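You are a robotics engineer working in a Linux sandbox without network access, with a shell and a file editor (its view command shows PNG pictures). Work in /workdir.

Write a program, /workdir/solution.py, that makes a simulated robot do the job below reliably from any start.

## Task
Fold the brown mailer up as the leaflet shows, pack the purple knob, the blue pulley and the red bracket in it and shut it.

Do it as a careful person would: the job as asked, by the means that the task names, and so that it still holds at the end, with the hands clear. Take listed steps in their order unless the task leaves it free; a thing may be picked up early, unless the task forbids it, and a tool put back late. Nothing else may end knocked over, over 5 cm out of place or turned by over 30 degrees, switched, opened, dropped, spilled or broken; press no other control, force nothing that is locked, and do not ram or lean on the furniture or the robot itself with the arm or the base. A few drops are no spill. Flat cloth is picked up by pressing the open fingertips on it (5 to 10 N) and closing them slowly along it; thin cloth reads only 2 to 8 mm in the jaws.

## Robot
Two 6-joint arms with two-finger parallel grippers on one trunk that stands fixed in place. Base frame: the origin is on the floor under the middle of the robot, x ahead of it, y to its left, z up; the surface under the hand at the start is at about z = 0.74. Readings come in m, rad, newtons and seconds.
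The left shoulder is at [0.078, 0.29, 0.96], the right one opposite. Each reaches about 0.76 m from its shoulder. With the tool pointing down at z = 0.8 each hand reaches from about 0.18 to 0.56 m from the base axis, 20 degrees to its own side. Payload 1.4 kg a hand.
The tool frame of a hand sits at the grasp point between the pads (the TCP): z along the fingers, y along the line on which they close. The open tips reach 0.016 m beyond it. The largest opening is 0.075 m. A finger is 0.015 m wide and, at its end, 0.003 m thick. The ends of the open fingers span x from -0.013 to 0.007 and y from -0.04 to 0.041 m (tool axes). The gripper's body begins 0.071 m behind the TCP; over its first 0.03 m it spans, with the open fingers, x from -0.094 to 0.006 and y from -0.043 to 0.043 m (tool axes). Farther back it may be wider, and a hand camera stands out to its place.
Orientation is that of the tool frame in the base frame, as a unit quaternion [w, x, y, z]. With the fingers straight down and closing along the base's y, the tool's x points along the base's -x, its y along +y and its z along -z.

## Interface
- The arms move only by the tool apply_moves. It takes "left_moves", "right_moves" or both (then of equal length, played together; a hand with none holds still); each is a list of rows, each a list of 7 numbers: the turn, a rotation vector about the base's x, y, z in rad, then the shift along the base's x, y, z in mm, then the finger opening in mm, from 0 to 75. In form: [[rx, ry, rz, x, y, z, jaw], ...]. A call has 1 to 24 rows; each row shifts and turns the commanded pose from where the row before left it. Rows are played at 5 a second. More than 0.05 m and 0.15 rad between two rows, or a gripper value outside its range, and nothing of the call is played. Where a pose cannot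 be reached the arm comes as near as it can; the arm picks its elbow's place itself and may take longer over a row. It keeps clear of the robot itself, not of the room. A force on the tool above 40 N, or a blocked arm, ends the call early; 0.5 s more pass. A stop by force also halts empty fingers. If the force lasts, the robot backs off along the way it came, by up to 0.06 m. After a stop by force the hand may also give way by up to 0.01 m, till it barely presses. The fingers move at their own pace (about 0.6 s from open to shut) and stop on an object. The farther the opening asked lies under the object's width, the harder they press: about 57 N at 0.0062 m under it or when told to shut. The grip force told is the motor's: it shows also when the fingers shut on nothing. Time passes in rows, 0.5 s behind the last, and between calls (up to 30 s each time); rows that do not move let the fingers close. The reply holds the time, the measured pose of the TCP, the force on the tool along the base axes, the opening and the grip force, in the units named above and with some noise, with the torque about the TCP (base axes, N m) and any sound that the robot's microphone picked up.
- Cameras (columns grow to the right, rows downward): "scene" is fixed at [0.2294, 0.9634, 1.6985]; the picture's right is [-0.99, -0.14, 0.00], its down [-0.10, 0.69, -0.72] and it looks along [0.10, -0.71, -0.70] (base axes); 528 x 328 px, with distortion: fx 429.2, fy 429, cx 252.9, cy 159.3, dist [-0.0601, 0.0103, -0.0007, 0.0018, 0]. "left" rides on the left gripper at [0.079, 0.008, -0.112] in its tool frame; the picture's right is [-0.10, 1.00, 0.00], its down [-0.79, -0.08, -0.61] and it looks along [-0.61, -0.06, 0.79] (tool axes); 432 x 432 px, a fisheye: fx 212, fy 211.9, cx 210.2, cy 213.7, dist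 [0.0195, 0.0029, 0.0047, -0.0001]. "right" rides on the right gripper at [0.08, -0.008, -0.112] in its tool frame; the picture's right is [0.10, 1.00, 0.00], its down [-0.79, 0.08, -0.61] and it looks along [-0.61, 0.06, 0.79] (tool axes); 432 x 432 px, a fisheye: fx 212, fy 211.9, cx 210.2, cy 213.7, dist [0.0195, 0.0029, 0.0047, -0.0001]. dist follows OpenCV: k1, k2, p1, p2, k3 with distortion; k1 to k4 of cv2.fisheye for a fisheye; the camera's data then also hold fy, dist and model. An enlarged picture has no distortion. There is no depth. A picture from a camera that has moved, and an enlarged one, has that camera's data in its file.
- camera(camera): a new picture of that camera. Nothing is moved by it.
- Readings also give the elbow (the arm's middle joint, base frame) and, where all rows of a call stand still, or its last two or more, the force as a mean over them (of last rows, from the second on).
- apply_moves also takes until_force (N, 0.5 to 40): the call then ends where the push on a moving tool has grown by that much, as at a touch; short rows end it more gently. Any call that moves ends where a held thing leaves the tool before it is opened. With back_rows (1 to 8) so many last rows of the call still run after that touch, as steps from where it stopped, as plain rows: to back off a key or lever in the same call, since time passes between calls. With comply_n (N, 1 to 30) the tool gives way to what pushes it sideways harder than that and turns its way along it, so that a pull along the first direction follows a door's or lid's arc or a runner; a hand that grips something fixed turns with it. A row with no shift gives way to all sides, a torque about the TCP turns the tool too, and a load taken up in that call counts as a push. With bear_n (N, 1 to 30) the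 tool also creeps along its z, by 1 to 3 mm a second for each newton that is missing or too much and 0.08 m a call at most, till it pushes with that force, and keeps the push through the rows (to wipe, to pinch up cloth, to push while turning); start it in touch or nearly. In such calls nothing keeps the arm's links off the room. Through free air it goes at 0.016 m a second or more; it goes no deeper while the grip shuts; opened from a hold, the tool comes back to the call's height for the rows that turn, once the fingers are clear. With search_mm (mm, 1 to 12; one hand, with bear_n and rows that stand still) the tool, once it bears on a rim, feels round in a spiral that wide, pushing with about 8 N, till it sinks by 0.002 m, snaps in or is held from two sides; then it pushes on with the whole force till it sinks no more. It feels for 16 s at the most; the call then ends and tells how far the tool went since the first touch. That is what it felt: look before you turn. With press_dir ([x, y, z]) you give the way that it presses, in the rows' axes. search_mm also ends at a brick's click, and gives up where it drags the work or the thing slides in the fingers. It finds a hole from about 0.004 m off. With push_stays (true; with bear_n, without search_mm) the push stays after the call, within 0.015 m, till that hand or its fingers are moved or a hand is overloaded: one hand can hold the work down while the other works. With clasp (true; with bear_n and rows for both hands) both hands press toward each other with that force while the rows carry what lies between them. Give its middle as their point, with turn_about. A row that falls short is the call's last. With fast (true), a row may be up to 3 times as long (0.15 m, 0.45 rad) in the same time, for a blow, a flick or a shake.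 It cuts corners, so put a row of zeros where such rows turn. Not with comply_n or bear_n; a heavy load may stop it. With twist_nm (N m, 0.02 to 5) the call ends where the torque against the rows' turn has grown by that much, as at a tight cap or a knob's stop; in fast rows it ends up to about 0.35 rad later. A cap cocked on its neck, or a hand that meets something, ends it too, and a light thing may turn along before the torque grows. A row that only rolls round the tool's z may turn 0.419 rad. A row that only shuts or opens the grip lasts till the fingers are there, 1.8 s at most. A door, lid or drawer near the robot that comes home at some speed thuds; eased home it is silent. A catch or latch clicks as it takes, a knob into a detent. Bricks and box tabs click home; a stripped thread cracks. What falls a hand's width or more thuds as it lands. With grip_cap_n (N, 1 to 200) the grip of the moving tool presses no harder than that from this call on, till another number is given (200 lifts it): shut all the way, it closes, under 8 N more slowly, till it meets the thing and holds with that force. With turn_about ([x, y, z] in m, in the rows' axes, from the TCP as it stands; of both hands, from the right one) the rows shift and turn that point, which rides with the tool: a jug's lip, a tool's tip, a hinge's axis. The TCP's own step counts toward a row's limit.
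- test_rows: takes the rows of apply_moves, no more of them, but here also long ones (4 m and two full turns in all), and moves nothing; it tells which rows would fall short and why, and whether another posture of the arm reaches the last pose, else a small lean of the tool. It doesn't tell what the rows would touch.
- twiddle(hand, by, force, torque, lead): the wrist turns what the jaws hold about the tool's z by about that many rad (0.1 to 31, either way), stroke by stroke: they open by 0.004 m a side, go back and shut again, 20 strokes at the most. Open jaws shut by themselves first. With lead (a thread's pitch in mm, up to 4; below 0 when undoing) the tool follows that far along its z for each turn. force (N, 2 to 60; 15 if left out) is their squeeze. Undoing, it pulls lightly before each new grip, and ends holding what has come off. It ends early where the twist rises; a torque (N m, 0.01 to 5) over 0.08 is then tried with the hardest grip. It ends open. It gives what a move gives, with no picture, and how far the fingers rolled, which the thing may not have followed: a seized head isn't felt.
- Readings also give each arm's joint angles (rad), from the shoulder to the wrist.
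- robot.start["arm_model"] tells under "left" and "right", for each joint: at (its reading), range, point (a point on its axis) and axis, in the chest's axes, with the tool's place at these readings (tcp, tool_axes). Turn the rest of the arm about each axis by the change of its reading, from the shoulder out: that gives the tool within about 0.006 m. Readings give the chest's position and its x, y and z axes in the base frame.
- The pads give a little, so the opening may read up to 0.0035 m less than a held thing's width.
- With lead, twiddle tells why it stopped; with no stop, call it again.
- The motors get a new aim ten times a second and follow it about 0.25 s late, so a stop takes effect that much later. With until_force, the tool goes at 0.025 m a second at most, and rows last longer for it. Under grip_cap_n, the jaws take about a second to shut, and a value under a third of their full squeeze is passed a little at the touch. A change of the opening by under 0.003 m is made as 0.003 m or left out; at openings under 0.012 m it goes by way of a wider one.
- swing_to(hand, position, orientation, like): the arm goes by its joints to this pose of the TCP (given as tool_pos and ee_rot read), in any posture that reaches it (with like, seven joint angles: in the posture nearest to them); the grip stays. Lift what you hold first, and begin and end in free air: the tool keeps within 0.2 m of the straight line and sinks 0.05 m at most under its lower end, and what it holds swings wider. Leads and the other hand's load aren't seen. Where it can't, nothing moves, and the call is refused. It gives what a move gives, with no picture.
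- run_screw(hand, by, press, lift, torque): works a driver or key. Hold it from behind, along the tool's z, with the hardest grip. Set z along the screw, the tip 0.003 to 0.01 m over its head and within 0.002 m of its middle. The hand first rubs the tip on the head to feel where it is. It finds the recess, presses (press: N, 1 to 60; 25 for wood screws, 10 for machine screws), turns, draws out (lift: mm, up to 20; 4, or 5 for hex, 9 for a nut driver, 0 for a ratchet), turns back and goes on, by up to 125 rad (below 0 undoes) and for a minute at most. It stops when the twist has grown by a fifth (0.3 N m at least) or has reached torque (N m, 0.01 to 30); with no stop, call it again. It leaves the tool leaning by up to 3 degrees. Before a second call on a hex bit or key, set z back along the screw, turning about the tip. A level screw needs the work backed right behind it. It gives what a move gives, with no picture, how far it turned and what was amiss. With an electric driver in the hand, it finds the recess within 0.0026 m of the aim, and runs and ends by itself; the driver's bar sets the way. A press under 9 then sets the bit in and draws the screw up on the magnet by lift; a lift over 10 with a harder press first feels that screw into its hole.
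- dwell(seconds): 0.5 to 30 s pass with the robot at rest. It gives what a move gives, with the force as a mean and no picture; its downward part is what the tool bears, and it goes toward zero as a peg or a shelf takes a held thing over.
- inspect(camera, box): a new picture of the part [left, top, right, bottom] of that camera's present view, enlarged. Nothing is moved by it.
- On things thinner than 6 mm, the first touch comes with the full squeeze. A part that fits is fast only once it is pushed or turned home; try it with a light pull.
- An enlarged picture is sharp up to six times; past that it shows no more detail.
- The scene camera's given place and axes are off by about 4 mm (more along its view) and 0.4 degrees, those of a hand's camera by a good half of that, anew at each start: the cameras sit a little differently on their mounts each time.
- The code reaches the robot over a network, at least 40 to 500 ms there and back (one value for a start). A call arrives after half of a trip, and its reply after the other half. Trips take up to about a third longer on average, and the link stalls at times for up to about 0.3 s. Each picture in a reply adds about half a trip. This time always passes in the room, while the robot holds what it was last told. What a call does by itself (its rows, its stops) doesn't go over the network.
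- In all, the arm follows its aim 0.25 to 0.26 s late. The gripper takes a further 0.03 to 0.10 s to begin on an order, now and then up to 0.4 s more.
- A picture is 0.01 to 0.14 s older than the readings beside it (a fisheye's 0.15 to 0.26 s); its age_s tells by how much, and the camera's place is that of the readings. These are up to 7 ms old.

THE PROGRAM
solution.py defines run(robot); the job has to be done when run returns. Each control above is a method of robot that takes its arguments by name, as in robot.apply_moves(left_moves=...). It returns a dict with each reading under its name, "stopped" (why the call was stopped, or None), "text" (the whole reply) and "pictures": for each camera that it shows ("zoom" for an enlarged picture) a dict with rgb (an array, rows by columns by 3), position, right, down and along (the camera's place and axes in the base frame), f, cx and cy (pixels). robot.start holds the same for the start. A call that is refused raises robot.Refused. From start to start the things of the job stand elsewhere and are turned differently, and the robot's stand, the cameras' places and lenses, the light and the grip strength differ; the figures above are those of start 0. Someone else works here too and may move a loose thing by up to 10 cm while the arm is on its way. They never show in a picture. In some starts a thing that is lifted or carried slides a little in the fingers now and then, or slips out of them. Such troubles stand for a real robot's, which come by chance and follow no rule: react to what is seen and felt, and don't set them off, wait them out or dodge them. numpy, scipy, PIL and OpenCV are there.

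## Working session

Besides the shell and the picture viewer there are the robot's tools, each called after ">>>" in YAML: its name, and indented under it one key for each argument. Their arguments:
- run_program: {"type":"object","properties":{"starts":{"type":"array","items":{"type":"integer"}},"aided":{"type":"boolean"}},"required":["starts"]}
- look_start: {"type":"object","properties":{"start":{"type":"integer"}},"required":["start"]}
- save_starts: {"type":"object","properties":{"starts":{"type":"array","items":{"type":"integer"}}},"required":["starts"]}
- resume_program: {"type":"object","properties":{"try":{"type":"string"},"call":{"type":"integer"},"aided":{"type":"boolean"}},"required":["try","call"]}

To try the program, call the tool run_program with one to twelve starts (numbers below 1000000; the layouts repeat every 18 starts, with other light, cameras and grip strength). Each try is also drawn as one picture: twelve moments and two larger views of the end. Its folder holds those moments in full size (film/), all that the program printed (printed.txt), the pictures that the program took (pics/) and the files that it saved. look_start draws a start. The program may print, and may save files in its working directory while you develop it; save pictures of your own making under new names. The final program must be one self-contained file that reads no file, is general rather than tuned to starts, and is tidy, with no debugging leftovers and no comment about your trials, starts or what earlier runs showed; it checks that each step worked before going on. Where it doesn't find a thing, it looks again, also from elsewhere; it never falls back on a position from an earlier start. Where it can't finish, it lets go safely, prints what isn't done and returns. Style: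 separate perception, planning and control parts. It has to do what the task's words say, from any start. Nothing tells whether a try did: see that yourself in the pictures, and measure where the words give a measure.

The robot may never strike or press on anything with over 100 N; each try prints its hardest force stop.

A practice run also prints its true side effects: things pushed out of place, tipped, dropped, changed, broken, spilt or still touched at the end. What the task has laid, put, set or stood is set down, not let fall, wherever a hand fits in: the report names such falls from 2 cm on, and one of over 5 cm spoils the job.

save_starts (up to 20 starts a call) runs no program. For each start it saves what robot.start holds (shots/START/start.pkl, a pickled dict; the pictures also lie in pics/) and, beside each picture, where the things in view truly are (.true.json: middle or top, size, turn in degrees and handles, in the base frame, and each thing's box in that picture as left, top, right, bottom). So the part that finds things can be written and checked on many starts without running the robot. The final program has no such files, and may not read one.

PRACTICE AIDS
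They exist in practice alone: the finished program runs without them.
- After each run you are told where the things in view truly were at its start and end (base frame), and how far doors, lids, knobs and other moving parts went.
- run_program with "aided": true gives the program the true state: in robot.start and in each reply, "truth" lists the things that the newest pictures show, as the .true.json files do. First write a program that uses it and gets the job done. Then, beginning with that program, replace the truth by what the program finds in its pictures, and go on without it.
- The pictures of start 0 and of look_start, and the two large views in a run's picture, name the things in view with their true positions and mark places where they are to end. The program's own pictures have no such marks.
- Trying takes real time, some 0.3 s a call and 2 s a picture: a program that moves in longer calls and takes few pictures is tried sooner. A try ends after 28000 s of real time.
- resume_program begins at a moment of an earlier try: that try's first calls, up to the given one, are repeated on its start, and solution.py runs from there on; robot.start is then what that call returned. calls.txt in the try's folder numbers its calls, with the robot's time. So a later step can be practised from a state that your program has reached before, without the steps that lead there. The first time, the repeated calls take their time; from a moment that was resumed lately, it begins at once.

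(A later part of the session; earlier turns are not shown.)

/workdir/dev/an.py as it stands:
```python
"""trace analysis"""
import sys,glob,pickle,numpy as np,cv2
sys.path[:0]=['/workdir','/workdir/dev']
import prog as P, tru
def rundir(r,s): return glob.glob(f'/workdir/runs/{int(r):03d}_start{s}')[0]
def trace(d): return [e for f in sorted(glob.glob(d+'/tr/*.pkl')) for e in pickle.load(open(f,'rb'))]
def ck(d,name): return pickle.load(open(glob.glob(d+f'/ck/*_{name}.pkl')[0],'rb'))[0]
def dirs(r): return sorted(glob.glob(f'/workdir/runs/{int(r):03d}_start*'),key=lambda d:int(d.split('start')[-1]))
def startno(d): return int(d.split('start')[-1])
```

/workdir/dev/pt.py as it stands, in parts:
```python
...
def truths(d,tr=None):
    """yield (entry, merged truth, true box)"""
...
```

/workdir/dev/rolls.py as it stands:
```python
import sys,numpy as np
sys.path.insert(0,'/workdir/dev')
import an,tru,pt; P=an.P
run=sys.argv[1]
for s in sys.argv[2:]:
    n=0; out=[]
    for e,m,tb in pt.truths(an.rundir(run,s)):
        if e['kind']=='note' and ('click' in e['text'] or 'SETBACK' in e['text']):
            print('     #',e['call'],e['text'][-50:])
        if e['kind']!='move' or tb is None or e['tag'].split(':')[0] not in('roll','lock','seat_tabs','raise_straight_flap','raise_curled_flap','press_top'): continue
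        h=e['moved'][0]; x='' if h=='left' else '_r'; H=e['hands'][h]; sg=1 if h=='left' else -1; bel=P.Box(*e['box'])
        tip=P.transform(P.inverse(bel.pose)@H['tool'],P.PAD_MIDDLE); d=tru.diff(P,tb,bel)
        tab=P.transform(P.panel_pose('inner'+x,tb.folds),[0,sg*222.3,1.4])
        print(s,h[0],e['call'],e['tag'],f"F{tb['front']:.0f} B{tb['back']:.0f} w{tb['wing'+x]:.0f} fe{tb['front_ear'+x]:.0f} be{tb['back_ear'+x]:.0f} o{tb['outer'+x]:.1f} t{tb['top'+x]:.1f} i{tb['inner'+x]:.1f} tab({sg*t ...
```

```bash
cd /workdir; sed -i "s/not in('roll','lock','seat_tabs')/not in('roll','lock','seat_tabs','raise_straight_flap','raise_curled_flap','press_top')/" dev/rolls.py; python3 dev/rolls.py 67 22 23 18 21 25 26 2>&1 | grep -v "seat_tabs\|press_top" | cut -c1-150
```

```text
22 r 168 raise_straight_flap:1766 F91 B89 w7 fe91 be94 o21.1 t1.9 i1.6 tab(212.5,49.6) tip(-20,203,33) dv-8 w0.0
22 r 170 raise_straight_flap:1767 F91 B79 w14 fe91 be94 o83.2 t6.5 i5.7 tab(99.6,124.7) tip(-22,103,110) dv-8 w0.0
22 r 172 raise_straight_flap:1769 F91 B81 w14 fe91 be99 o90.4 t75.0 i16.5 tab(32.2,59.2) tip(-21,78,51) dv-8 w64.0
22 r 174 roll:1790 F91 B82 w14 fe91 be89 o88.3 t68.8 i82.7 tab(64.1,10.8) tip(-20,85,27) dv-8 w30.4
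22 r 193 lock:1822 F92 B84 w14 fe90 be84 o51.3 t37.8 i64.4 tab(81.7,79.8) tip(-23,91,72) dv-8 w43.9
     # 195 top); the commanded pose is now the measured one')
     # 212  hand missed the front wall: it closed to 4.4 mm')
22 r 240 raise_curled_flap:1777 F92 B90 w5 fe90 be90 o90.4 t37.7 i64.4 tab(35.9,51.9) tip(-25,69,61) dv-6 w74.4
22 r 242 roll:1790 F92 B89 w5 fe91 be90 o90.4 t55.2 i96.6 tab(64.8,10.8) tip(-20,83,28) dv-7 w28.3
22 r 261 lock:1822 F92 B89 w5 fe89 be89 o52.0 t37.8 i68.8 tab(78.9,75.4) tip(-23,90,74) dv-8 w43.9
     # 263 top); the commanded pose is now the measured one')
23 r 183 raise_straight_flap:1766 F92 B88 w1 fe94 be91 o22.1 t1.9 i1.6 tab(211.6,51.6) tip(-22,202,33) dv-3 w0.0
23 r 185 raise_straight_flap:1767 F92 B87 w1 fe94 be91 o83.9 t6.8 i5.9 tab(97.6,124.7) tip(-23,102,108) dv-3 w0.0
23 r 187 raise_straight_flap:1769 F92 B88 w1 fe94 be91 o90.4 t65.3 i30.9 tab(33.0,55.4) tip(-23,80,50) dv-3 w64.0
23 r 189 roll:1790 F91 B87 w1 fe94 be91 o89.7 t70.4 i82.4 tab(65.0,9.1) tip(-21,84,24) dv-3 w30.1
23 r 208 lock:1822 F92 B87 w1 fe89 be86 o51.5 t40.7 i63.7 tab(80.1,77.7) tip(-24,90,72) dv-4 w44.1
     # 210 top); the commanded pose is now the measured one')
     # 227  hand missed the front wall: it closed to 0.0 mm')
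23 r 255 raise_curled_flap:1777 F90 B88 w0 fe90 be90 o90.4 t40.6 i63.7 tab(36.2,49.4) tip(-25,67,62) dv-4 w74.4
23 r 257 roll:1790 F90 B88 w0 fe90 be90 o90.4 t57.9 i93.2 tab(64.0,10.9) tip(-21,81,27) dv-5 w29.8
23 r 276 lock:1822 F90 B87 w0 fe89 be84 o49.9 t40.7 i67.5 tab(80.6,74.6) tip(-24,91,73) dv-5 w43.7
     # 278 top); the commanded pose is now the measured one')
18 l 183 raise_straight_flap:1766 F91 B88 w3 fe92 be91 o22.6 t2.0 i1.7 tab(211.1,52.7) tip(-23,202,35) dv2 w0.0
18 l 185 raise_straight_flap:1767 F91 B88 w3 fe92 be91 o85.1 t6.6 i5.7 tab(95.4,124.7) tip(-24,101,109) dv2 w0.0
18 l 187 raise_straight_flap:1769 F91 B88 w3 fe92 be91 o90.4 t65.0 i31.8 tab(33.1,54.8) tip(-23,81,50) dv2 w64.4
18 l 189 roll:1790 F91 B88 w3 fe92 be91 o88.3 t75.9 i77.4 tab(65.5,9.1) tip(-23,86,25) dv2 w30.2
18 l 208 lock:1822 F92 B87 w3 fe89 be85 o51.2 t44.1 i63.3 tab(78.9,74.9) tip(-26,91,73) dv1 w44.0
     # 210 top); the commanded pose is now the measured one')
18 l 242 raise_curled_flap:1777 F91 B88 w3 fe90 be90 o90.4 t44.0 i63.2 tab(36.8,46.3) tip(-25,67,63) dv-1 w73.9
18 l 244 roll:1790 F91 B88 w3 fe90 be90 o90.4 t62.0 i90.3 tab(64.8,9.9) tip(-22,81,27) dv-1 w29.4
18 l 263 lock:1822 F91 B87 w3 fe89 be84 o51.0 t44.2 i65.8 tab(78.2,72.4) tip(-25,92,73) dv-2 w44.0
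     # 265 top); the commanded pose is now the measured one')
18 l 297 raise_curled_flap:1777 F90 B88 w3 fe90 be90 o90.4 t43.9 i65.6 tab(37.5,44.0) tip(-25,67,61) dv-0 w73.9
18 l 299 roll:1790 F90 B88 w3 fe90 be90 o89.0 t59.9 i92.1 tab(64.9,11.0) tip(-23,82,26) dv-1 w30.2
18 l 318 lock:1822 F90 B88 w3 fe89 be85 o50.1 t44.1 i66.6 tab(79.1,72.1) tip(-22,89,74) dv-1 w44.0
     # 330  wall did not go down: the jaws closed to 0.0 mm')
21 r 168 raise_straight_flap:1766 F91 B88 w-0 fe95 be92 o22.6 t2.1 i1.8 tab(211.0,52.9) tip(-23,202,34) dv1 w0.0
21 r 170 raise_straight_flap:1767 F91 B88 w-0 fe95 be92 o84.9 t6.7 i5.8 tab(95.6,124.7) tip(-24,101,108) dv1 w0.0
21 r 172 raise_straight_flap:1769 F91 B88 w-0 fe95 be92 o87.5 t86.1 i11.3 tab(35.2,55.1) tip(-23,80,49) dv1 w64.8
21 r 174 roll:1790 F91 B88 w-0 fe90 be90 o88.8 t98.1 i51.5 tab(61.9,8.2) tip(-23,86,27) dv1 w30.2
     # 189 apply_moves stop None heard click, click 
21 l 235 raise_straight_flap:1766 F89 B88 w0 fe98 be96 o20.6 t2.4 i2.0 tab(212.5,49.5) tip(-24,203,32) dv-1 w0.0
21 l 237 raise_straight_flap:1767 F89 B88 w0 fe98 be96 o84.6 t6.8 i6.0 tab(96.0,124.6) tip(-23,102,108) dv-1 w0.0
21 l 239 raise_straight_flap:1769 F89 B88 w0 fe98 be96 o90.4 t85.9 i11.7 tab(32.6,51.7) tip(-23,81,47) dv-1 w64.8
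21 l 241 roll:1790 F89 B89 w0 fe93 be93 o90.1 t98.7 i52.7 tab(63.4,6.4) tip(-22,85,25) dv-2 w30.0
     # 256 apply_moves stop None heard click, click 
25 l 183 raise_straight_flap:1766 F91 B88 w6 fe97 be86 o20.3 t1.5 i1.3 tab(213.5,47.3) tip(-28,203,30) dv8 w0.0
25 l 185 raise_straight_flap:1767 F91 B88 w6 fe97 be89 o83.4 t6.8 i5.9 tab(98.7,124.7) tip(-25,102,107) dv7 w0.0
25 l 187 raise_straight_flap:1769 F91 B88 w6 fe97 be90 o89.2 t85.7 i11.7 tab(33.6,53.3) tip(-23,81,47) dv7 w64.3
25 l 189 roll:1790 F91 B88 w6 fe91 be89 o88.8 t98.0 i51.4 tab(61.7,8.3) tip(-24,85,27) dv7 w30.0
     # 204 apply_moves stop None heard click, click 
25 r 250 raise_straight_flap:1766 F90 B88 w0 fe97 be99 o21.2 t2.0 i1.7 tab(212.3,50.0) tip(-22,202,35) dv-7 w0.0
25 r 252 raise_straight_flap:1767 F90 B88 w0 fe97 be99 o83.0 t7.0 i6.1 tab(99.1,124.6) tip(-23,103,109) dv-7 w0.0
25 r 254 raise_straight_flap:1769 F90 B88 w0 fe97 be99 o90.6 t83.5 i11.9 tab(32.2,54.0) tip(-22,80,49) dv-7 w64.5
25 r 256 roll:1790 F90 B90 w0 fe93 be93 o89.6 t98.3 i50.7 tab(61.3,8.0) tip(-21,85,28) dv-8 w30.0
25 r 275 lock:1822 F90 B90 w0 fe90 be90 o89.8 t69.7 i108.5 tab(90.3,2.5) tip(-23,91,73) dv-10 w43.7
     # 289 apply_moves stop None heard click, click 
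26 r 183 raise_straight_flap:1766 F90 B89 w3 fe93 be80 o23.6 t2.0 i1.7 tab(210.2,54.7) tip(-21,201,35) dv4 w0.0
26 r 185 raise_straight_flap:1767 F90 B84 w3 fe93 be89 o84.7 t6.7 i5.8 tab(96.1,124.7) tip(-22,102,109) dv4 w0.0
26 r 187 raise_straight_flap:1769 F90 B84 w3 fe93 be90 o90.4 t79.2 i13.1 tab(32.2,57.9) tip(-21,79,50) dv4 w64.4
26 r 189 roll:1790 F90 B86 w3 fe92 be90 o89.4 t98.2 i49.4 tab(60.1,8.9) tip(-21,86,27) dv4 w30.4
26 r 208 lock:1822 F90 B86 w3 fe90 be90 o89.7 t69.9 i107.0 tab(88.9,2.6) tip(-24,91,73) dv3 w44.4
26 r 226 lock:1822 F91 B86 w3 fe90 be90 o89.6 t70.1 i105.2 tab(87.2,2.7) tip(-23,88,73) dv2 w44.1
     # 240 apply_moves stop None heard click, click 
26 l 286 raise_straight_flap:1766 F90 B88 w0 fe98 be99 o21.7 t2.4 i2.1 tab(211.5,51.8) tip(-24,201,33) dv-0 w0.0
26 l 288 raise_straight_flap:1767 F90 B88 w0 fe98 be99 o85.5 t6.4 i5.7 tab(94.8,124.7) tip(-24,102,108) dv-0 w0.0
26 l 290 raise_straight_flap:1769 F90 B88 w0 fe98 be99 o90.1 t85.0 i11.8 tab(32.8,52.9) tip(-25,82,48) dv-1 w64.0
26 l 292 roll:1790 F90 B90 w0 fe94 be94 o90.5 t99.1 i51.1 tab(62.3,6.7) tip(-24,86,28) dv-1 w28.7
     # 307 apply_moves stop None heard click, click 
```

```bash
cd /workdir; python3 dev/pt.py 67 23 160 212 F,B,L,wR,feR,beR,oR,tR,iR | cut -c1-210; python3 dev/pt.py 67 21 150 176 F,B,L,wR,feR,beR,oR,tR,iR | cut -c1-210
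```

```text
161 231s lift_flap:1755 T(401,-29,-4) d[1,1,1,1,0,-3] F63 B71 L-0 wR0 oR0 tR1 iR0 feR94/90 be-6/-14 beR91 |L e3,-2,3 r1 w2.4 |R e-2,0,-3 r0 w0.0
163 232s lift_flap:1756 T(401,-29,-4) d[1,2,1,1,-1,-3] F63 B70 L-0 wR0 oR0 tR1 iR0 feR94/90 beR91 |L e3,-2,3 r1 w2.4 |R e2,-2,-2 r0 w0.0
165 234s lift_flap:1757 T(405,-30,-5) d[10,0,0,0,0,-3] F91/82 B71 L-0 wR0 oR20/28 tR8/0 iR8/0 feR94/90 be-9/-14 beR91 |L e2,-2,0 r0 w2.4 |R e-6,-2,-6 r1 w0.0
167 236s lift_flap:1758 T(405,-30,-5) d[10,0,0,0,0,-3] F92/82 B71 L-0 wR0 oR38/46 tR8/0 iR7/0 feR94/90 beR91 |L e2,-2,0 r1 w2.4 |R e-5,1,-3 r1 w0.0
169 239s lift_flap:1759 T(405,-30,-4) d[10,0,0,0,0,-3] F92/82 B71 L-0 wR0 oR16 tR1 iR1 feR94/90 beR91 |L e2,-2,0 r1 w2.4 |R e0,0,2 r0 w0.0
171 242s lift_flap:1760 T(406,-30,-4) d[10,0,0,0,0,-3] F92/82 B71 L-0 wR0 oR16 tR1 iR1 feR94/90 beR91 |L e2,-2,0 r1 w2.4 |R e-2,-1,0 r0 w0.0
172 242s LOOK lift_flap:1760 T(406,-30,-4) d[10,2,0,0,0,-3] F92/80 B71 L-0 wR0 oR16 tR1 iR1 feR94/90 beR91 fit 161 0.96
174 249s nudge_back:1860 T(405,-30,-5) d[10,2,0,0,0,-3] F92/80 B71 L-0 wR0 oR16 tR1 iR1 feR94/90 beR91 |L e2,-2,0 r1 w2.4 |R e-2,0,-2 r0 w0.0
176 252s nudge_back:1861 T(405,-30,-4) d[10,2,0,0,0,-3] F92/80 B92/85 L-0 wR1 oR16 tR1 iR1 feR94/90 beR91 |L e2,-2,0 r1 w2.4 |R e-9,0,-5 r2 w0.0
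178 253s nudge_back:1862 T(405,-30,-4) d[10,2,0,0,0,-3] F92/80 B88 L-0 wR1 oR16 tR1 iR1 feR94/90 beR91 |L e2,-2,0 r1 w2.4 |R e0,-1,-1 r0 w0.0
180 256s square_walls:1869 T(405,-30,-4) d[10,2,0,0,0,-3] F92/80 B88 L-0 wR1 oR16 tR1 iR1 feR94/90 beR91 |L e2,-2,0 r1 w2.4 |R e-1,-1,-1 r0 w0.0
181 256s LOOK square_walls:1869 T(405,-30,-4) d[9,3,0,0,0,-2] F92/79 B88 L-0 wR1 oR16 tR1 iR1 feR94/90 beR91 fit 180 0.93
183 262s raise_straight_flap:1766 T(406,-30,-5) d[9,3,0,0,0,-2] F92/79 B88 L0 wR1 oR22/16 tR2 iR2 feR94/90 beR91 |L e2,-2,0 r1 w2.2 |R e0,-2,-2 r1 w0.0
185 266s raise_straight_flap:1767 T(405,-30,-5) d[9,3,0,0,0,-2] F92/79 B87 L-0 wR1 oR84/90 tR7/0 iR6/0 feR94/90 beR91 |L e2,-1,0 r1 w2.2 |R e-1,0,0 r0 w0.0
187 268s raise_straight_flap:1769 T(405,-30,-5) d[9,3,0,0,0,-2] F92/79 B88 L-0 wR1 oR90 tR65/90 iR31/0 feR94/90 beR91 |L e2,-1,0 r1 w2.2 |R e-4,0,-3 r1 w64.0
189 270s roll:1790 T(405,-30,-5) d[9,3,0,0,0,-2] F91/79 B87 L0 wR1 oR90 tR70/90 iR82/60 feR94/90 beR91 |L e2,-1,0 r1 w2.4 |R e1,0,0 r0 w30.1
192 282s seat_tabs:1796 T(405,-30,-5) d[9,3,0,0,0,-2] F91/79 B87 L0 wR1 oR89 tR71/90 iR85/60 feR94/90 beR91 |L e2,-1,0 r1 w2.4 |R e-1,0,-1 r0 w34.0
194 284s seat_tabs:1797 T(406,-29,-4) d[9,4,0,0,0,-2] F92/79 B87 L0 wR1 oR90 tR69/75 iR111/105 feR90 beR90 |L e2,-1,0 r1 w2.4 |R e1,1,-4 r1 w8.4
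196 285s seat_tabs:1801 T(406,-29,-4) d[9,4,0,0,0,-2] F92/79 B87 L0 wR1 oR90 tR68/75 iR111/105 feR90 beR90 |L e2,-1,0 r1 w2.4 |R e0,1,0 r0 w9.2
198 287s seat_tabs:1801 T(406,-29,-4) d[9,4,0,0,0,-2] F92/79 B87 L0 wR1 oR90 tR68/75 iR112/105 feR90 beR90 |L e2,-1,0 r1 w2.4 |R e0,1,0 r0 w9.2
200 288s seat_tabs:1802 T(406,-29,-4) d[9,4,0,0,0,-2] F92/79 B87 L0 wR1 oR89 tR65/75 iR105 feR90 beR90 |L e2,-1,0 r1 w2.4 |R e0,2,-2 r0 w30.0
202 290s seat_tabs:1803 T(406,-29,-5) d[9,4,0,0,0,-2] F92/79 B86 L-0 wR1 oR57/90 tR41/75 iR65/105 feR89 beR90 |L e2,-1,0 r1 w2.4 |R e-1,2,1 r0 w30.0
204 295s press_top:1810 T(406,-29,-4) d[9,4,0,0,0,-2] F92/79 B87 L-0 wR1 oR48/90 tR46/75 iR75/105 feR89 beR86/90 |L e2,-1,0 r1 w2.4 |R e-7,-2,-5 r2 w0.0
206 296s press_top:1811 T(406,-29,-4) d[9,4,0,0,0,-2] F92/79 B87 L-0 wR1 oR48/90 tR41/75 iR64/105 feR89 beR86/90 |L e2,-1,0 r1 w2.2 |R e1,0,0 r0 w0.0
208 299s lock:1822 T(406,-29,-5) d[9,4,0,0,0,-2] F92/79 B87 L0 wR1 oR52/90 tR41/75 iR64/105 feR89 beR86/90 |L e2,-1,0 r1 w2.2 |R e-2,-2,-2 r0 w44.1
   # 210 apply_moves stop stopped in row 7 (right hand): the force on the tool passed its limit at 42 N (the readings are from after the stop); the commanded pose is now the measured one heard None 
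210 301s seat_tabs:1796 T(406,-29,-5) d[9,4,0,0,0,-2] F92/79 B87 L0 wR1 oR46/90 tR52/75 iR69/105 feR89 beR84/90 |L e0,0,0 r0 w2.2 |R e0,0,0 r0 w34.2
   # 210 SETBACK Setback('stopped in row 7 (right hand): the force on the tool passed its limit at 42 N (the readings are from after the stop); the commanded pose is now the measured one')
212 303s withdraw:1398 T(406,-29,-5) d[9,4,0,0,0,-2] F92/79 B87 L-0 wR1 oR43/90 tR41/75 iR64/105 feR89 beR84/90 |R e3,6,-2 r2 w46.2
150 230s lift_flap:1757 T(406,24,-2) d[8,-5,0,0,0,-1] F91/80 B72 L-0 wR-2 oR20/28 tR8/0 iR7/0 feR95/90 be-9/-15 beR92 |L e3,-1,0 r0 w2.4 |R e-6,-1,-4 r1 w0.0
152 233s lift_flap:1758 T(406,24,-2) d[8,-4,0,0,0,-1] F91/80 B72 L-0 wR-2 oR38/46 tR8/0 iR8/0 feR95/90 beR92 |L e3,-1,0 r0 w2.4 |R e-5,1,-2 r1 w0.0
154 236s lift_flap:1759 T(406,24,-2) d[8,-4,0,0,0,-1] F91/80 B72 L-0 wR-2 oR16 tR1 iR1 feR95/90 beR92 |L e3,-1,0 r0 w2.4 |R e1,-1,0 r0 w0.0
156 239s lift_flap:1760 T(406,24,-2) d[8,-4,0,0,0,-1] F91/80 B72 L-0 wR-2 oR16 tR1 iR1 feR95/90 beR92 |L e3,-1,0 r0 w2.4 |R e0,-1,0 r0 w0.0
157 239s LOOK lift_flap:1760 T(406,24,-2) d[5,-2,0,0,0,-1] F91/80 B72 L-0/-4 wR-2 oR16 tR1 iR1 feR95/90 beR92 fit 149 0.94
159 246s nudge_back:1860 T(406,24,-2) d[5,-2,0,0,0,-1] F91/80 B72 L-0/-4 wR-2 oR16 tR1 iR1 feR95/90 beR92 |L e3,-1,0 r0 w2.4 |R e1,1,2 r0 w0.0
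161 249s nudge_back:1861 T(406,24,-2) d[5,-2,0,0,0,-1] F91/80 B92/85 L-0 wR-0 oR16 tR1 iR1 feR95/90 beR92 |L e3,-1,0 r0 w2.4 |R e-9,1,-5 r2 w0.0
163 251s nudge_back:1862 T(406,24,-2) d[5,-2,0,0,0,-1] F91/80 B88 L-0 wR-0 oR16 tR1 iR1 feR95/90 beR92 |L e3,-1,0 r0 w2.4 |R e-1,-1,1 r0 w0.0
165 254s square_walls:1869 T(406,24,-2) d[5,-2,0,0,0,-1] F91/80 B88 L-0 wR-0 oR16 tR1 iR1 feR95/90 beR92 |L e3,-1,0 r0 w2.4 |R e-2,-1,0 r1 w0.0
166 254s LOOK square_walls:1869 T(406,24,-2) d[4,-1,0,0,0,0] F91/79 B88 L-0 wR-0 oR16 tR1 iR1 feR95/90 beR92 fit 158 0.97
168 260s raise_straight_flap:1766 T(406,24,-2) d[4,-1,0,0,0,0] F91/79 B88 L-0 wR-0 oR23/16 tR2 iR2 feR95/90 beR92 |L e4,-1,0 r0 w2.4 |R e-1,-1,-1 r1 w0.0
170 264s raise_straight_flap:1767 T(405,24,-2) d[4,-1,0,0,0,0] F91/79 B88 L0 wR-0 oR85/90 tR7/0 iR6/0 feR95/90 beR92 |L e3,-1,0 r0 w2.4 |R e-2,2,0 r0 w0.0
172 267s raise_straight_flap:1769 T(406,24,-2) d[4,-1,0,0,0,0] F91/79 B88 L-0 wR-0 oR88 tR86/90 iR11/0 feR95/90 beR92 |L e3,-1,0 r0 w2.4 |R e-3,0,-4 r1 w64.8
174 269s roll:1790 T(406,24,-2) d[4,-1,0,0,0,0] F91/79 B88 L-0 wR-0 oR89 tR98/90 iR52/60 feR90 beR90 |L e3,-1,0 r0 w2.4 |R e-1,-1,3 r0 w30.2
```

```bash
cd /workdir; sed -n 1,130p src/2_models.py; cat dev/tru.py
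```

```text
# ======================================================================================
# Models: the mailer, the parts, the hand and the arm
# ======================================================================================

CARD = 2.8
BACK_U, LID_U, TUCK_U = 61.5, 119.0, 238.6
WALL_V, WING_V, INNER_V = 95.0, 87.0, 163.0
WALL_HEIGHT = 61.0

Panel = namedtuple("Panel", "parent hinge axis outline")


def make_panels():
    """The blank's panels as they lie flat. Those on the right end in '_r'."""
    notch = [(-120 + 10.5 * sind(a), 10.5 * cosd(a)) for a in range(0, 181, 30)]
    corner = [(269 + 22 * sind(a), -60.7 - 22 * cosd(a)) for a in np.linspace(0, 90, 5)]
    tuck = [(TUCK_U, -82.7)] + corner
    ear = [(64.8, 95), (117.3, 95), (115.3, 127.8), (101.7, 152.5), (68.7, 152.5), (64.8, 148.5)]
    inner = [(58.7, 163), (56, 219), (44, 219), (42, 222.3), (22.7, 222.3), (21, 219)]
    wing = [(122, 87.3), (231.7, 87.3), (215, 136), (172.7, 136), (157.7, 128.5), (144.3, 120),
            (134.3, 112), (127.7, 103.5), (123.7, 95)]
    middle = {
        "floor": (None, (0, 0), (0, 0), [(-61.5, -98.2), (61.5, -98.2), (61.5, 98.2), (-61.5, 98.2)]),
        "front": ("floor", (-BACK_U, 0), (0, 1),
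                  [(-61.5, -95.3), (-61.5, 95.3), (-120, 95.3)] + notch + [(-120, -95.3)]),
        "back": ("floor", (BACK_U, 0), (0, -1), [(61.5, -95.3), (119.2, -95.3), (119.2, 95.3), (61.5, 95.3)]),
        "lid": ("back", (LID_U, 0), (0, -1), [(119.2, -87.3), (238.6, -87.3), (238.6, 87.3), (119.2, 87.3)]),
        "tuck": ("lid", (TUCK_U, 0), (0, -1), tuck + [(u, -v) for u, v in tuck[::-1]]),
    }
    left = {
        "back_ear": ("back", WALL_V, ear),
        "front_ear": ("front", WALL_V, [(-u - 0.3, v) for u, v in ear[::-1]]),
        "outer": ("floor", 98.3, [(-61.5, 98.2), (61.5, 98.2), (63, 103.5), (63, 156.4), (-63, 156.4), (-63, 103.5)]),
        "top": ("outer", 156.4, [(-58.7, 156.4), (58.7, 156.4), (58.7, 163), (-58.7, 163)]),
        "inner": ("top", INNER_V, inner + [(-u, v) for u, v in inner[::-1]]),
        "wing": ("lid", WING_V, wing),
    }
    table = dict(middle)
    for name, (parent, v, outline) in left.items():
        table[name] = (parent, (0, v), (1, 0), outline)
        table[name + "_r"] = (parent if parent in middle else parent + "_r", (0, -v), (-1, 0),
                              [(u, -w) for u, w in outline[::-1]])
    return {name: Panel(parent, np.array([*hinge, CARD / 2]), np.array([*axis, 0.0]), np.array(outline, float))
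            for name, (parent, hinge, axis, outline) in table.items()}


PANELS = make_panels()


def panel_pose(name, folds):
    """Where a panel's flat coordinates lie in the box frame when the creases have these angles."""
    panel = PANELS[name]
    if panel.parent is None:
        return np.eye(4)
    return panel_pose(panel.parent, folds) @ turn_about(panel.hinge, panel.axis, folds.get(name, 0))


def lineage(name):
    """The creases that move a panel."""
    return [] if PANELS[name].parent is None else [name] + lineage(PANELS[name].parent)


@dataclass
class Box:
    """The mailer's pose in the base frame and the angles of its creases."""
    pose: np.ndarray
    folds: dict = field(default_factory=dict)

    def __getitem__(self, crease):
        return self.folds.get(crease, 0.0)

    def panel(self, name):
        return self.pose @ panel_pose(name, self.folds)

    def folded(self, **angles):
        return Box(self.pose, {**self.folds, **angles})

    def placed(self, pose):
        return Box(pose, self.folds)


def prism(outline, low, high):
    return np.array([(x, y, z) for x, y in outline for z in (low, high)], float)


def disc(radius, low, high):
    return prism([(radius * cosd(a), radius * sind(a)) for a in range(0, 360, 20)], low, high)


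# hues: the part's range on a circle of 180; hull: its corners as it lies on the table;
# grip_yaws: the tool's turns about the part at which the jaws hold it well (None: any);
# widths: what the jaws may read on it; slot: its place in the box.
Part = namedtuple("Part", "name hues hull grip_yaws widths slot")
PART_HEIGHT, PART_RADIUS = 20.0, 30.0
PARTS = (
    Part("purple knob", (119, 148), np.vstack([disc(22, 0, 10), disc(9, 10, 20)]), None, (12, 49), (7, 0)),
    Part("blue pulley", (99, 118), disc(21, 0, 20), None, (30, 46), (-16, -39)),
    Part("red bracket", (168, 186), prism([(-31, -15), (31, -15), (0, 16)], 0, 20), (0, 180), (20, 46), (-14, 39)),
)

TIP = 16.0
TOOL_DOWN = np.diag([-1.0, 1.0, -1.0])


def make_finger():
    """Points on the faces of one finger in tool axes; y = 0 is its pad."""
    stations = [-41, -30, -20, -10, 0, 8, 16]
    depths = np.arange(16, -41, -2.0)
    backs = np.interp(depths, stations, [-70, -52, -42, -32, -23, -15, -7])
    thicknesses = np.interp(depths, stations, [22, 18, 13, 9, 5.5, 4, 2.5])
    return np.array([(x, y, z) for z, back, thickness in zip(depths, backs, thicknesses)
                     for x in np.linspace(back, 5, 6) for y in (0, thickness)])


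FINGER = make_finger()


def finger_points(jaw, finger=0):
    """Points of the finger on the tool's +y side (1), its -y side (-1) or of both (0)."""
    points = FINGER + [0, jaw / 2, 0]
    return np.concatenate([points * [1, side, 1] for side in ((finger,) if finger else (1, -1))])


def hand_points(jaw):
    """Points on the fingers, the gripper's body, the wrist and the camera in tool axes."""
    half = max(46, 36 + jaw / 2)
    body = prism(itertools.product((-96, -60, -26, 8), (-half, 0, half)), -96, -61)
    wrist = np.vstack([disc(32, low, low + 35)[::3] for low in (-145, -200)]) + [-44, 0, 0]
    camera = prism(itertools.product((66, 98), (-24, 24)), -138, -100)
    return np.vstack([finger_points(jaw)[::7], body, wrist, camera])
"""truth helpers for the new program"""
import numpy as np, cv2, sys
from scipy.optimize import least_squares
np.set_printoptions(precision=1,suppress=True,linewidth=200)
NAMES={'front':'front wall','back':'back wall','lid':'lid','tuck':'tuck flap'}; PIV={'front':(-61.5,0),'back':(61.5,0),'lid':(119,0),'tuck':(238.6,0)}
for n,w,s in (('','left',1),('_r','right',-1)):
    NAMES.update({'back_ear'+n:w+' back ear','front_ear'+n:w+' front ear','outer'+n:w+' outer wall','top'+n:w+' wall top','inner'+n:w+' inner wall','wing'+n:w+' lid wing'})
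    PIV.update({'back_ear'+n:(91,95*s),'front_ear'+n:(-91.3,95*s),'outer'+n:(0,98.3*s),'top'+n:(0,156.4*s),'inner'+n:(0,163*s),'wing'+n:(177,87*s)})
def flat_box(P,t): return P.on_table(1000*t['centre'][0],1000*t['centre'][1],(t['yaw']+180)%180-90)
def true_box(P,truth,fresh):
    T={k:truth['brown mailer '+v] for k,v in NAMES.items() if 'brown mailer '+v in fresh}
    A={k:truth['brown mailer '+v]['now'] for k,v in NAMES.items() if 'brown mailer '+v in truth}; free=[k for k in ('front','back','lid') if k not in T]
    m=truth['brown mailer']; B0=flat_box(P,m)
    def un(x): return P.Box(B0@P.make_pose(P.rotation(x[3:6]/200),x[:3]),{**A,**{k:A.get(k,0)+x[6+i] for i,k in enumerate(free)}})
    def res(x):
        b=un(x); r=[P.transform(b.pose,[0,0,1.4])-1000*np.array(m['centre'])] if 'brown mailer' in fresh else []
        for k,t in T.items():
            F=b.panel(k); r.append(P.transform(F,[*PIV[k],1.4])-1000*np.array(t['pivot'])); r.append(60*(F[:3,:3]@P.PANELS[k].axis-t['axis']))
        return np.r_[np.ravel(r),x[6:]*0.02,x[:6]*0.002]
    return un(least_squares(res,np.zeros(6+len(free)),method='lm' if len(T)>2 else 'trf').x)
def diff(P,a,b):
    """a relative to b, in b's frame"""
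    D=P.inverse(b.pose)@a.pose; return np.r_[D[:3,3],np.degrees(P.rotation_vector(D))]
def fmt(v): return ','.join(f'{x:.0f}' for x in v).replace('-0','0')
def overlay(P,pic,boxes,scale=1.5,text='',cols=((0,255,255),(255,0,255),(255,255,0))):
    im=cv2.resize((255*(pic.rgb[:,:,::-1]/255)**0.8).astype(np.uint8),None,fx=scale,fy=scale,interpolation=cv2.INTER_CUBIC)
    for b,c in zip(boxes,cols):
        for L in P.OUTLINE.polygons(b): cv2.polylines(im,[np.clip(((pic.project(L)+.5)*scale-.5)*8,-1e5,1e5).astype(np.int32)],True,c,1,cv2.LINE_AA,3)
    im=im[::-1,::-1].copy() if pic.fisheye else im
    cv2.putText(im,text,(4,16),0,0.55,(0,255,0),1,cv2.LINE_AA); return im
def sheet(ims,cols,path='/workdir/view/a.png'):
    h,w=max(i.shape[0] for i in ims),max(i.shape[1] for i in ims); ims=[np.pad(i,((0,h-i.shape[0]),(0,w-i.shape[1]),(0,0))) for i in ims]
    while len(ims)%cols: ims.append(ims[0]*0)
    cv2.imwrite(path,np.vstack([np.hstack(ims[i:i+cols]) for i in range(0,len(ims),cols)]))
def start_truth(s):
    import json
    return {t['name']:t for c in ['scene','left','right'] for t in json.load(open(f'/workdir/shots/{s}/pics/000_{c}.true.json'))['things']}
```

```bash
cd /workdir; cat > dev/fr.py <<'E'
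"""front angle at the stages of the first side: fr.py RUN..."""
import sys,glob,numpy as np
sys.path.insert(0,'/workdir/dev')
import an,tru,pt; P=an.P
for run in sys.argv[1:]:
  for d in sorted(glob.glob(f'/workdir/runs/{int(run):03d}_start*')):
    rows=[];seen=set()
    try: tr=an.trace(d)
    except Exception as x: continue
    for e,m,tb in pt.truths(d,tr):
        if e['kind']!='move' or tb is None: continue
        t=e['tag'].split(':')[0]
        if t in('hold_mailer','fold_ear','lift_flap','nudge_back','raise_straight_flap','roll'):
            rows.append((t,e,tb))
        if t in ('slide_by_wall','take_side_wall','seat_tabs'): break
    if not rows: continue
    s=d.split('/')[-1]+' '
    last={}
    for t,e,tb in rows: last[t]=(e,tb)
    h=[e for t,e,tb in rows if t=='fold_ear']
    if not h: continue
    x='' if h[0]['moved'][0]=='left' else '_r'
    for t in('hold_mailer','fold_ear','lift_flap','nudge_back','raise_straight_flap','roll'):
        if t in last:
            e,tb=last[t]; s+=f"{t[:6]} F{tb['front']:.1f} "
            if t in('raise_straight_flap','roll'): s+=f"B{tb['back']:.1f} t{tb['top'+x]:.0f} i{tb['inner'+x]:.0f} "
    print(s)
E
python3 dev/fr.py 63 64 65 66 67
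```

```text
063_start0 fold_e F87.2 nudge_ F90.7 roll F90.8 B86.0 t98 i52 
063_start13 fold_e F86.8 nudge_ F90.5 roll F90.5 B83.1 t40 i66 
063_start17 fold_e F87.3 nudge_ F91.6 roll F91.7 B89.8 t55 i61 
063_start9 fold_e F85.3 nudge_ F92.2 roll F92.1 B77.2 t71 i110 
064_start0 fold_e F87.0 nudge_ F90.7 roll F91.8 B75.1 t24 i110 
064_start12 fold_e F87.0 nudge_ F90.7 roll F91.1 B79.3 t26 i74 
064_start17 fold_e F87.0 nudge_ F90.7 roll F90.7 B86.0 t77 i102 
065_start0 fold_e F86.6 nudge_ F91.1 roll F91.4 B80.6 t83 i99 
065_start1 fold_e F88.1 nudge_ F91.3 roll F91.3 B90.9 t80 i99 
065_start10 fold_e F86.7 nudge_ F90.5 roll F90.5 B88.8 t78 i101 
065_start12 fold_e F84.1 nudge_ F91.7 roll F91.8 B89.9 t37 i62 
065_start17 fold_e F86.8 nudge_ F90.9 roll F91.0 B90.5 t77 i102 
065_start2 fold_e F88.1 nudge_ F91.3 roll F91.3 B91.1 t82 i98 
065_start5 fold_e F87.8 nudge_ F90.3 roll F90.5 B87.6 t77 i102 
065_start6 fold_e F84.5 nudge_ F91.3 roll F91.5 B88.3 t56 i64 
065_start9 fold_e F86.9 nudge_ F91.2 roll F91.3 B85.4 t76 i103 
066_start0 hold_m F86.2 fold_e F86.9 lift_f F90.2 nudge_ F90.2 roll F90.1 B86.7 t98 i53 
066_start11 hold_m F85.7 fold_e F87.1 lift_f F90.1 
066_start13 hold_m F86.5 fold_e F86.3 lift_f F89.6 nudge_ F90.0 roll F89.9 B87.4 t98 i52 
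066_start14 hold_m F87.2 fold_e F86.9 lift_f F89.7 nudge_ F89.9 roll F90.0 B88.5 t98 i51 
066_start16 hold_m F86.3 fold_e F86.8 lift_f F89.9 
066_start27 hold_m F86.0 fold_e F86.2 lift_f F90.0 
066_start3 hold_m F85.9 fold_e F86.5 lift_f F89.9 
066_start5 hold_m F85.5 fold_e F85.6 lift_f F89.4 
066_start7 hold_m F86.0 fold_e F87.4 lift_f F90.1 
066_start8 hold_m F87.2 fold_e F89.3 lift_f F89.4 nudge_ F89.4 roll F89.5 B88.4 t98 i53 
067_start18 hold_m F87.0 fold_e F86.7 lift_f F91.1 nudge_ F91.2 raise_ F91.4 B88.4 t65 i32 roll F91.4 B88.4 t76 i77 
067_start21 hold_m F86.8 fold_e F86.7 lift_f F90.6 nudge_ F90.7 raise_ F90.7 B87.9 t86 i11 roll F90.7 B87.9 t98 i52 
067_start22 hold_m F86.8 fold_e F86.6 lift_f F91.0 nudge_ F91.2 raise_ F91.3 B80.7 t75 i16 roll F91.3 B81.8 t69 i83 
067_start23 hold_m F87.2 fold_e F86.9 lift_f F91.5 nudge_ F91.7 raise_ F91.8 B87.5 t65 i31 roll F91.4 B87.4 t70 i82 
067_start24 hold_m F87.3 fold_e F87.0 lift_f F90.5 nudge_ F90.6 raise_ F90.7 B90.6 t83 i12 roll F90.7 B90.6 t98 i54 
067_start25 hold_m F87.1 fold_e F86.9 lift_f F90.9 nudge_ F90.9 raise_ F91.0 B87.5 t86 i12 roll F91.0 B87.5 t98 i51 
067_start26 hold_m F86.1 fold_e F88.5 lift_f F90.0 nudge_ F90.1 raise_ F90.2 B83.7 t79 i13 roll F90.2 B86.0 t98 i49 
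067_start29 hold_m F87.1 fold_e F86.8 lift_f F90.8 nudge_ F90.9 raise_ F91.0 B87.8 t81 i12 roll F91.0 B87.8 t98 i51 
067_start30 hold_m F86.8 fold_e F86.7 lift_f F90.6 nudge_ F90.6 raise_ F90.8 B90.0 t84 i12 roll F90.8 B90.0 t98 i53 
067_start33 hold_m F87.0 fold_e F86.9 lift_f F90.8 nudge_ F90.9 raise_ F91.0 B88.7 t83 i12 roll F91.0 B88.7 t98 i48 
067_start35 hold_m F87.3 fold_e F87.1 lift_f F90.9 nudge_ F91.0 raise_ F91.1 B81.4 t73 i18 roll F91.1 B84.1 t86 i63 
```

```bash
cd /workdir; cat src/4_control.py; grep -n "class FrontGrip" -A32 src/5_planning.py
```

```text
# ======================================================================================
# Control
# ======================================================================================

NO_PUSH = (0.0, 0.0, 0.0)
ROWS_PER_CALL = 24
FULL_GRIP = 200

# What a hand grips, the opening that it read and, for a part, the tool's height while it stands on the table.
Hold = namedtuple("Hold", "thing width height")
# The joints at an aim, the way in which they last turned and how far beyond them they are sent.
Order = namedtuple("Order", "joints travel lead jaw")


def down(force):
    return np.array([0.0, 0.0, -force])


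@dataclass(frozen=True)
class Aim:
    """A true pose of the tool, its opening, the force that its tip exerts and the mm per row on the way there."""
    pose: np.ndarray
    jaw: float = 0.0
    push: np.ndarray = field(default_factory=lambda: np.zeros(3))
    step: float = 30.0

    def but(self, **changes):
        return replace(self, **changes)

    def eased(self):
        return replace(self, push=np.zeros(3))

    def backed_off(self, distance, step=25):
        return Aim(self.pose @ shift(z=-distance), self.jaw, step=step)

    def rows_to(self, goal):
        needs = (np.linalg.norm(goal.pose[:3, 3] - self.pose[:3, 3]) / goal.step,
                 np.linalg.norm(turn_between(self.pose, goal.pose)) / 0.11,
                 np.linalg.norm(goal.push - self.push) / 6, abs(goal.jaw - self.jaw) / 25)
        return max(1, int(np.ceil(max(needs))))

    def towards(self, goal, share):
        return Aim(blend(self.pose, goal.pose, share), self.jaw + share * (goal.jaw - self.jaw),
                   self.push + share * (goal.push - self.push), goal.step)


def read_pose(reply, name):
    w, *axis = reply[name + "_ee_rot"]
    turn = unit(axis) * 2 * np.arctan2(np.linalg.norm(axis), w)
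    return make_pose(rotation(turn), 1000 * np.array(reply[name + "_tool_pos"]))


class Hand:
    """One arm's readings and aims. Its joints are springs with friction, so the order lies beyond the aim."""

    STIFFNESS = np.array([80, 80, 80, 10, 10, 10.0])
    FRICTION_LAG = np.radians([0.35, 0.8, 0.8, 0.6, 0.45, 0.45])
    LONGEST_LEAD = 115.0  # beyond this the robot takes the arm to be blocked

    def __init__(self, name, start):
        self.name = name
        self.side = 1 if name == "left" else -1
        self.kinematics = Kinematics(start["arm_model"][name], 1000 * np.array(start["chest position"]))
        self.arm = Arm(self.kinematics, inverse(read_pose(start, name)) @ given_pose(start["pictures"][name]))
        self.hold = None
        self.astray = False
        self.read(start)
        self.rest_here(self.width)

    def own(self, panel):
        """The name of this hand's panel of a pair."""
        return panel if self.side > 0 else panel + "_r"

    def own_folds(self, **angles):
        return {self.own(crease): angle for crease, angle in angles.items()}

    def read(self, reply):
        self.read_pose = read_pose(reply, self.name)
        self.joints = self.kinematics.solve(self.read_pose, np.array(reply[self.name + "_joint angles"])[Kinematics.JOINTS])[0]
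        self.width = 1000 * reply[self.name + "_grip_width"]

    def rest_here(self, jaw):
        self.commanded = self.read_pose
        self.aim = Aim(self.tool(), min(jaw, 75.0))
        self.order = Order(self.joints, np.zeros(6), np.zeros(6), self.aim.jaw)

    def tool(self):
        return self.arm.tool(self.joints)

    def tip_error(self):
        return transform(self.tool(), [0, 0, TIP]) - transform(self.aim.pose, [0, 0, TIP])

    def learn(self, camera_pose):
        misses = self.arm.learn(self.joints, camera_pose)
        self.aim = self.aim.but(pose=self.arm.tool(self.order.joints))
        return misses

    def orders(self, path):
        joints = settled = self.order.joints
        travel, orders = self.order.travel, []
        for aim in path:
            joints, miss, _ = self.arm.solve(aim.pose, joints)
            if miss > (3 if aim.step < 30 else 30):
                raise Setback(f"the {self.name} arm cannot reach its aim")
            turning = np.abs(joints - settled) > np.radians(0.12)
            travel = np.where(turning, np.sign(joints - settled), 0.8 * travel)
            settled = np.where(turning, joints, settled)
            jacobian = self.kinematics.tip_jacobian(joints)
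            spring = aim.push @ jacobian / 1000 / self.STIFFNESS
            spring *= min(1, self.LONGEST_LEAD / max(np.linalg.norm(jacobian @ spring), 1))
            orders.append(Order(joints, travel, self.FRICTION_LAG * travel + spring, aim.jaw))
        return orders

    def command(self, order):
        return self.kinematics.forward(np.clip(order.joints + order.lead, *self.kinematics.limits.T))

    def rows(self, orders):
        """The rows that give these orders, and the commanded pose at which they end."""
        rows, now = [], self.commanded
        for order in orders:
            pose = self.command(order)
            turn, step = turn_between(now, pose), pose[:3, 3] - now[:3, 3]
            share = min(1, 0.148 / max(np.linalg.norm(turn), 1e-9), 49.5 / max(np.linalg.norm(step), 1e-9))
            now = make_pose(rotation(share * turn) @ now[:3, :3], now[:3, 3] + share * step)
            rows.append([float(number) for number in (*(share * turn), *(share * step), np.clip(order.jaw, 0, 75))])
        return rows, now


class Driver:
    """Plays aims on the robot and takes its pictures."""

    def __init__(self, robot):
        self.robot = robot
        self.hands = (Hand("left", robot.start), Hand("right", robot.start))
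        self.grip = FULL_GRIP
        self.clicks = 0

    def move(self, aims, wait=0, grip=FULL_GRIP):
        """Leads each hand through its list of aims; lists of equal length keep in step. Then waits some rows.

        A lighter grip holds only for the hands that have aims.
        """
        paths = self._paths(aims, wait)
        length, done, restarts = len(next(iter(paths.values()))), 0, 0
        orders = {hand: hand.orders(paths[hand]) if hand in paths else [hand.order] * length
                  for hand in (self.hands if grip == FULL_GRIP else paths)}
        while done < length:
            end = min(done + ROWS_PER_CALL, length)
            stop = self._play(orders, done, end, grip)["stopped"]
            row = re.search(r"row (\d+)", stop or "")
            reached = done + int(row.group(1)) if row else end
            for hand, sequence in orders.items():
                hand.order = sequence[reached - 1]
            for hand, path in paths.items():
                hand.aim = path[reached - 1]
            if stop:
                self._after_stop(stop, restarts)
                restarts += 1
            done = reached - 1 if stop else end
            self._check_holds()

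    def dwell(self, seconds):
        self._read(self.robot.dwell(seconds=seconds))
        self._check_holds()

    def restate(self, hand):
        """After a stop the robot's command is known only roughly; a swing to it, in free air, sets it exactly."""
        turn = rotation_vector(hand.commanded)
        angle = np.linalg.norm(turn)
        self._read(self.robot.swing_to(hand=hand.name, position=(hand.commanded[:3, 3] / 1000).tolist(),
                                       orientation=np.r_[np.cos(angle / 2), np.sin(angle / 2) * unit(turn)].tolist(),
                                       like=np.insert(hand.joints, 2, 0).tolist()))
        hand.astray = False

    def picture(self, hand):
        """A picture from a hand's camera, at the camera's true pose."""
        return Picture(self.robot.camera(camera=hand.name)["pictures"][hand.name], hand.arm.camera(hand.joints))

    def scene_picture(self):
        return Picture(self.robot.camera(camera="scene")["pictures"]["scene"])

    @staticmethod
    def _paths(aims, wait):
        counts = {hand: [start.rows_to(goal) for start, goal in zip([hand.aim] + goals, goals)]
                  for hand, goals in aims.items()}
        if len({len(goals) for goals in aims.values()}) == 1:
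            counts = dict.fromkeys(aims, np.max(list(counts.values()), 0))
        paths = {hand: [start.towards(goal, (row + 1) / count)
                        for start, goal, count in zip([hand.aim] + goals, goals, counts[hand]) for row in range(count)]
                 for hand, goals in aims.items()}
        length = max(map(len, paths.values())) + wait
        return {hand: path + path[-1:] * (length - len(path)) for hand, path in paths.items()}

    def _play(self, orders, start, end, grip):
        """Plays some of the orders. Where their leads would seem to meet the robot, the pushes are eased."""
        for _ in range(5):
            plans = {hand: hand.rows(sequence[start:end]) for hand, sequence in orders.items()}
            moves = {hand.name + "_moves": rows for hand, (rows, _) in plans.items()}
            shortfall = re.search(r"fall short: rows? (\d+)", self.robot.test_rows(**moves)["text"])
            if not shortfall:
                break
            first = start + max(int(shortfall.group(1)) - 2, 0)
            for sequence in orders.values():
                sequence[first:] = [order._replace(lead=0.75 * order.lead) for order in sequence[first:]]
        else:
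            raise Setback("an arm would meet the robot or the other arm")
        reply = self.robot.apply_moves(**moves, **({} if grip == self.grip else {"grip_cap_n": grip}))
        self.grip = grip
        for hand, (_, pose) in plans.items():
            hand.commanded = pose
        self._read(reply)
        return reply

    def _read(self, reply):
        for hand in self.hands:
            hand.read(reply)
        self.clicks += str(reply.get("heard", "")).count("click")

    def _after_stop(self, stop, restarts):
        """Card that springs away from closing jaws stops a call too; only then does the move go on."""
        for hand in self.hands:
            hand.commanded, hand.astray = hand.read_pose, True
        if "left the tool" not in stop or restarts >= 4:
            for hand in self.hands:
                hand.rest_here(hand.aim.jaw)
            raise Setback(stop)

    def _check_holds(self):
        for hand in self.hands:
            if hand.hold and hand.width < hand.hold.width / 2:
                hand.hold = None
                raise Setback(f"the {hand.name} hand lost its hold")


130:class FrontGrip:
131-    """The poses of a hand that pinches the front wall."""
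132-
133-    SPOT = 70
134-
135-    def __init__(self, hand, v=SPOT):
136-        self.hand = hand
137-        turn = rot_y(-90) @ square_attitude(-90, 0, 22)
138-        self.grip = make_pose(turn, [-92, v, CARD / 2] - turn @ PAD_MIDDLE)
139-
140-    def aim(self, frame, front, push=NO_PUSH, jaw=0, step=14):
141-        return Reach(self.hand, frame).pose(panel_pose("front", {"front": front}) @ self.grip, jaw, push, step)
142-
143-    def refit(self, frame):
144-        """Takes over where the pads truly sit; returns the wall's angle, which is that of the pads."""
145-        tool = Reach(self.hand, frame).local(self.hand.tool())
146-        front = np.degrees(np.arctan2(tool[0, 1], tool[2, 1]))
147-        self.grip = inverse(panel_pose("front", {"front": front})) @ tool
148-        return front
149-
150-
151-def curl_pose(outer, top, inner, lean_v, jaw=0, gap=None):
152-    """The tool whose inner finger leads the inner wall round, and its opening.
153-
154-    With a gap, the jaws open until the other finger stands that far off the outer wall.
155-    """
156-    folds = {"outer": outer, "top": top, "inner": inner}
157-    turn = attitude(0, np.interp(outer + top, [60, 135], [-12, -24]), lean_v)
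158-    for _ in range(1 if gap is None else 4):
159-        tool = behind("inner", folds, (-22, INNER_V + 42), turn, jaw, -1)
160-        if gap is not None:
161-            points = transform(tool, finger_points(jaw, 1))
162-            low = points[points[:, 2] < max(60, points[:, 2].min() + 1)]
```

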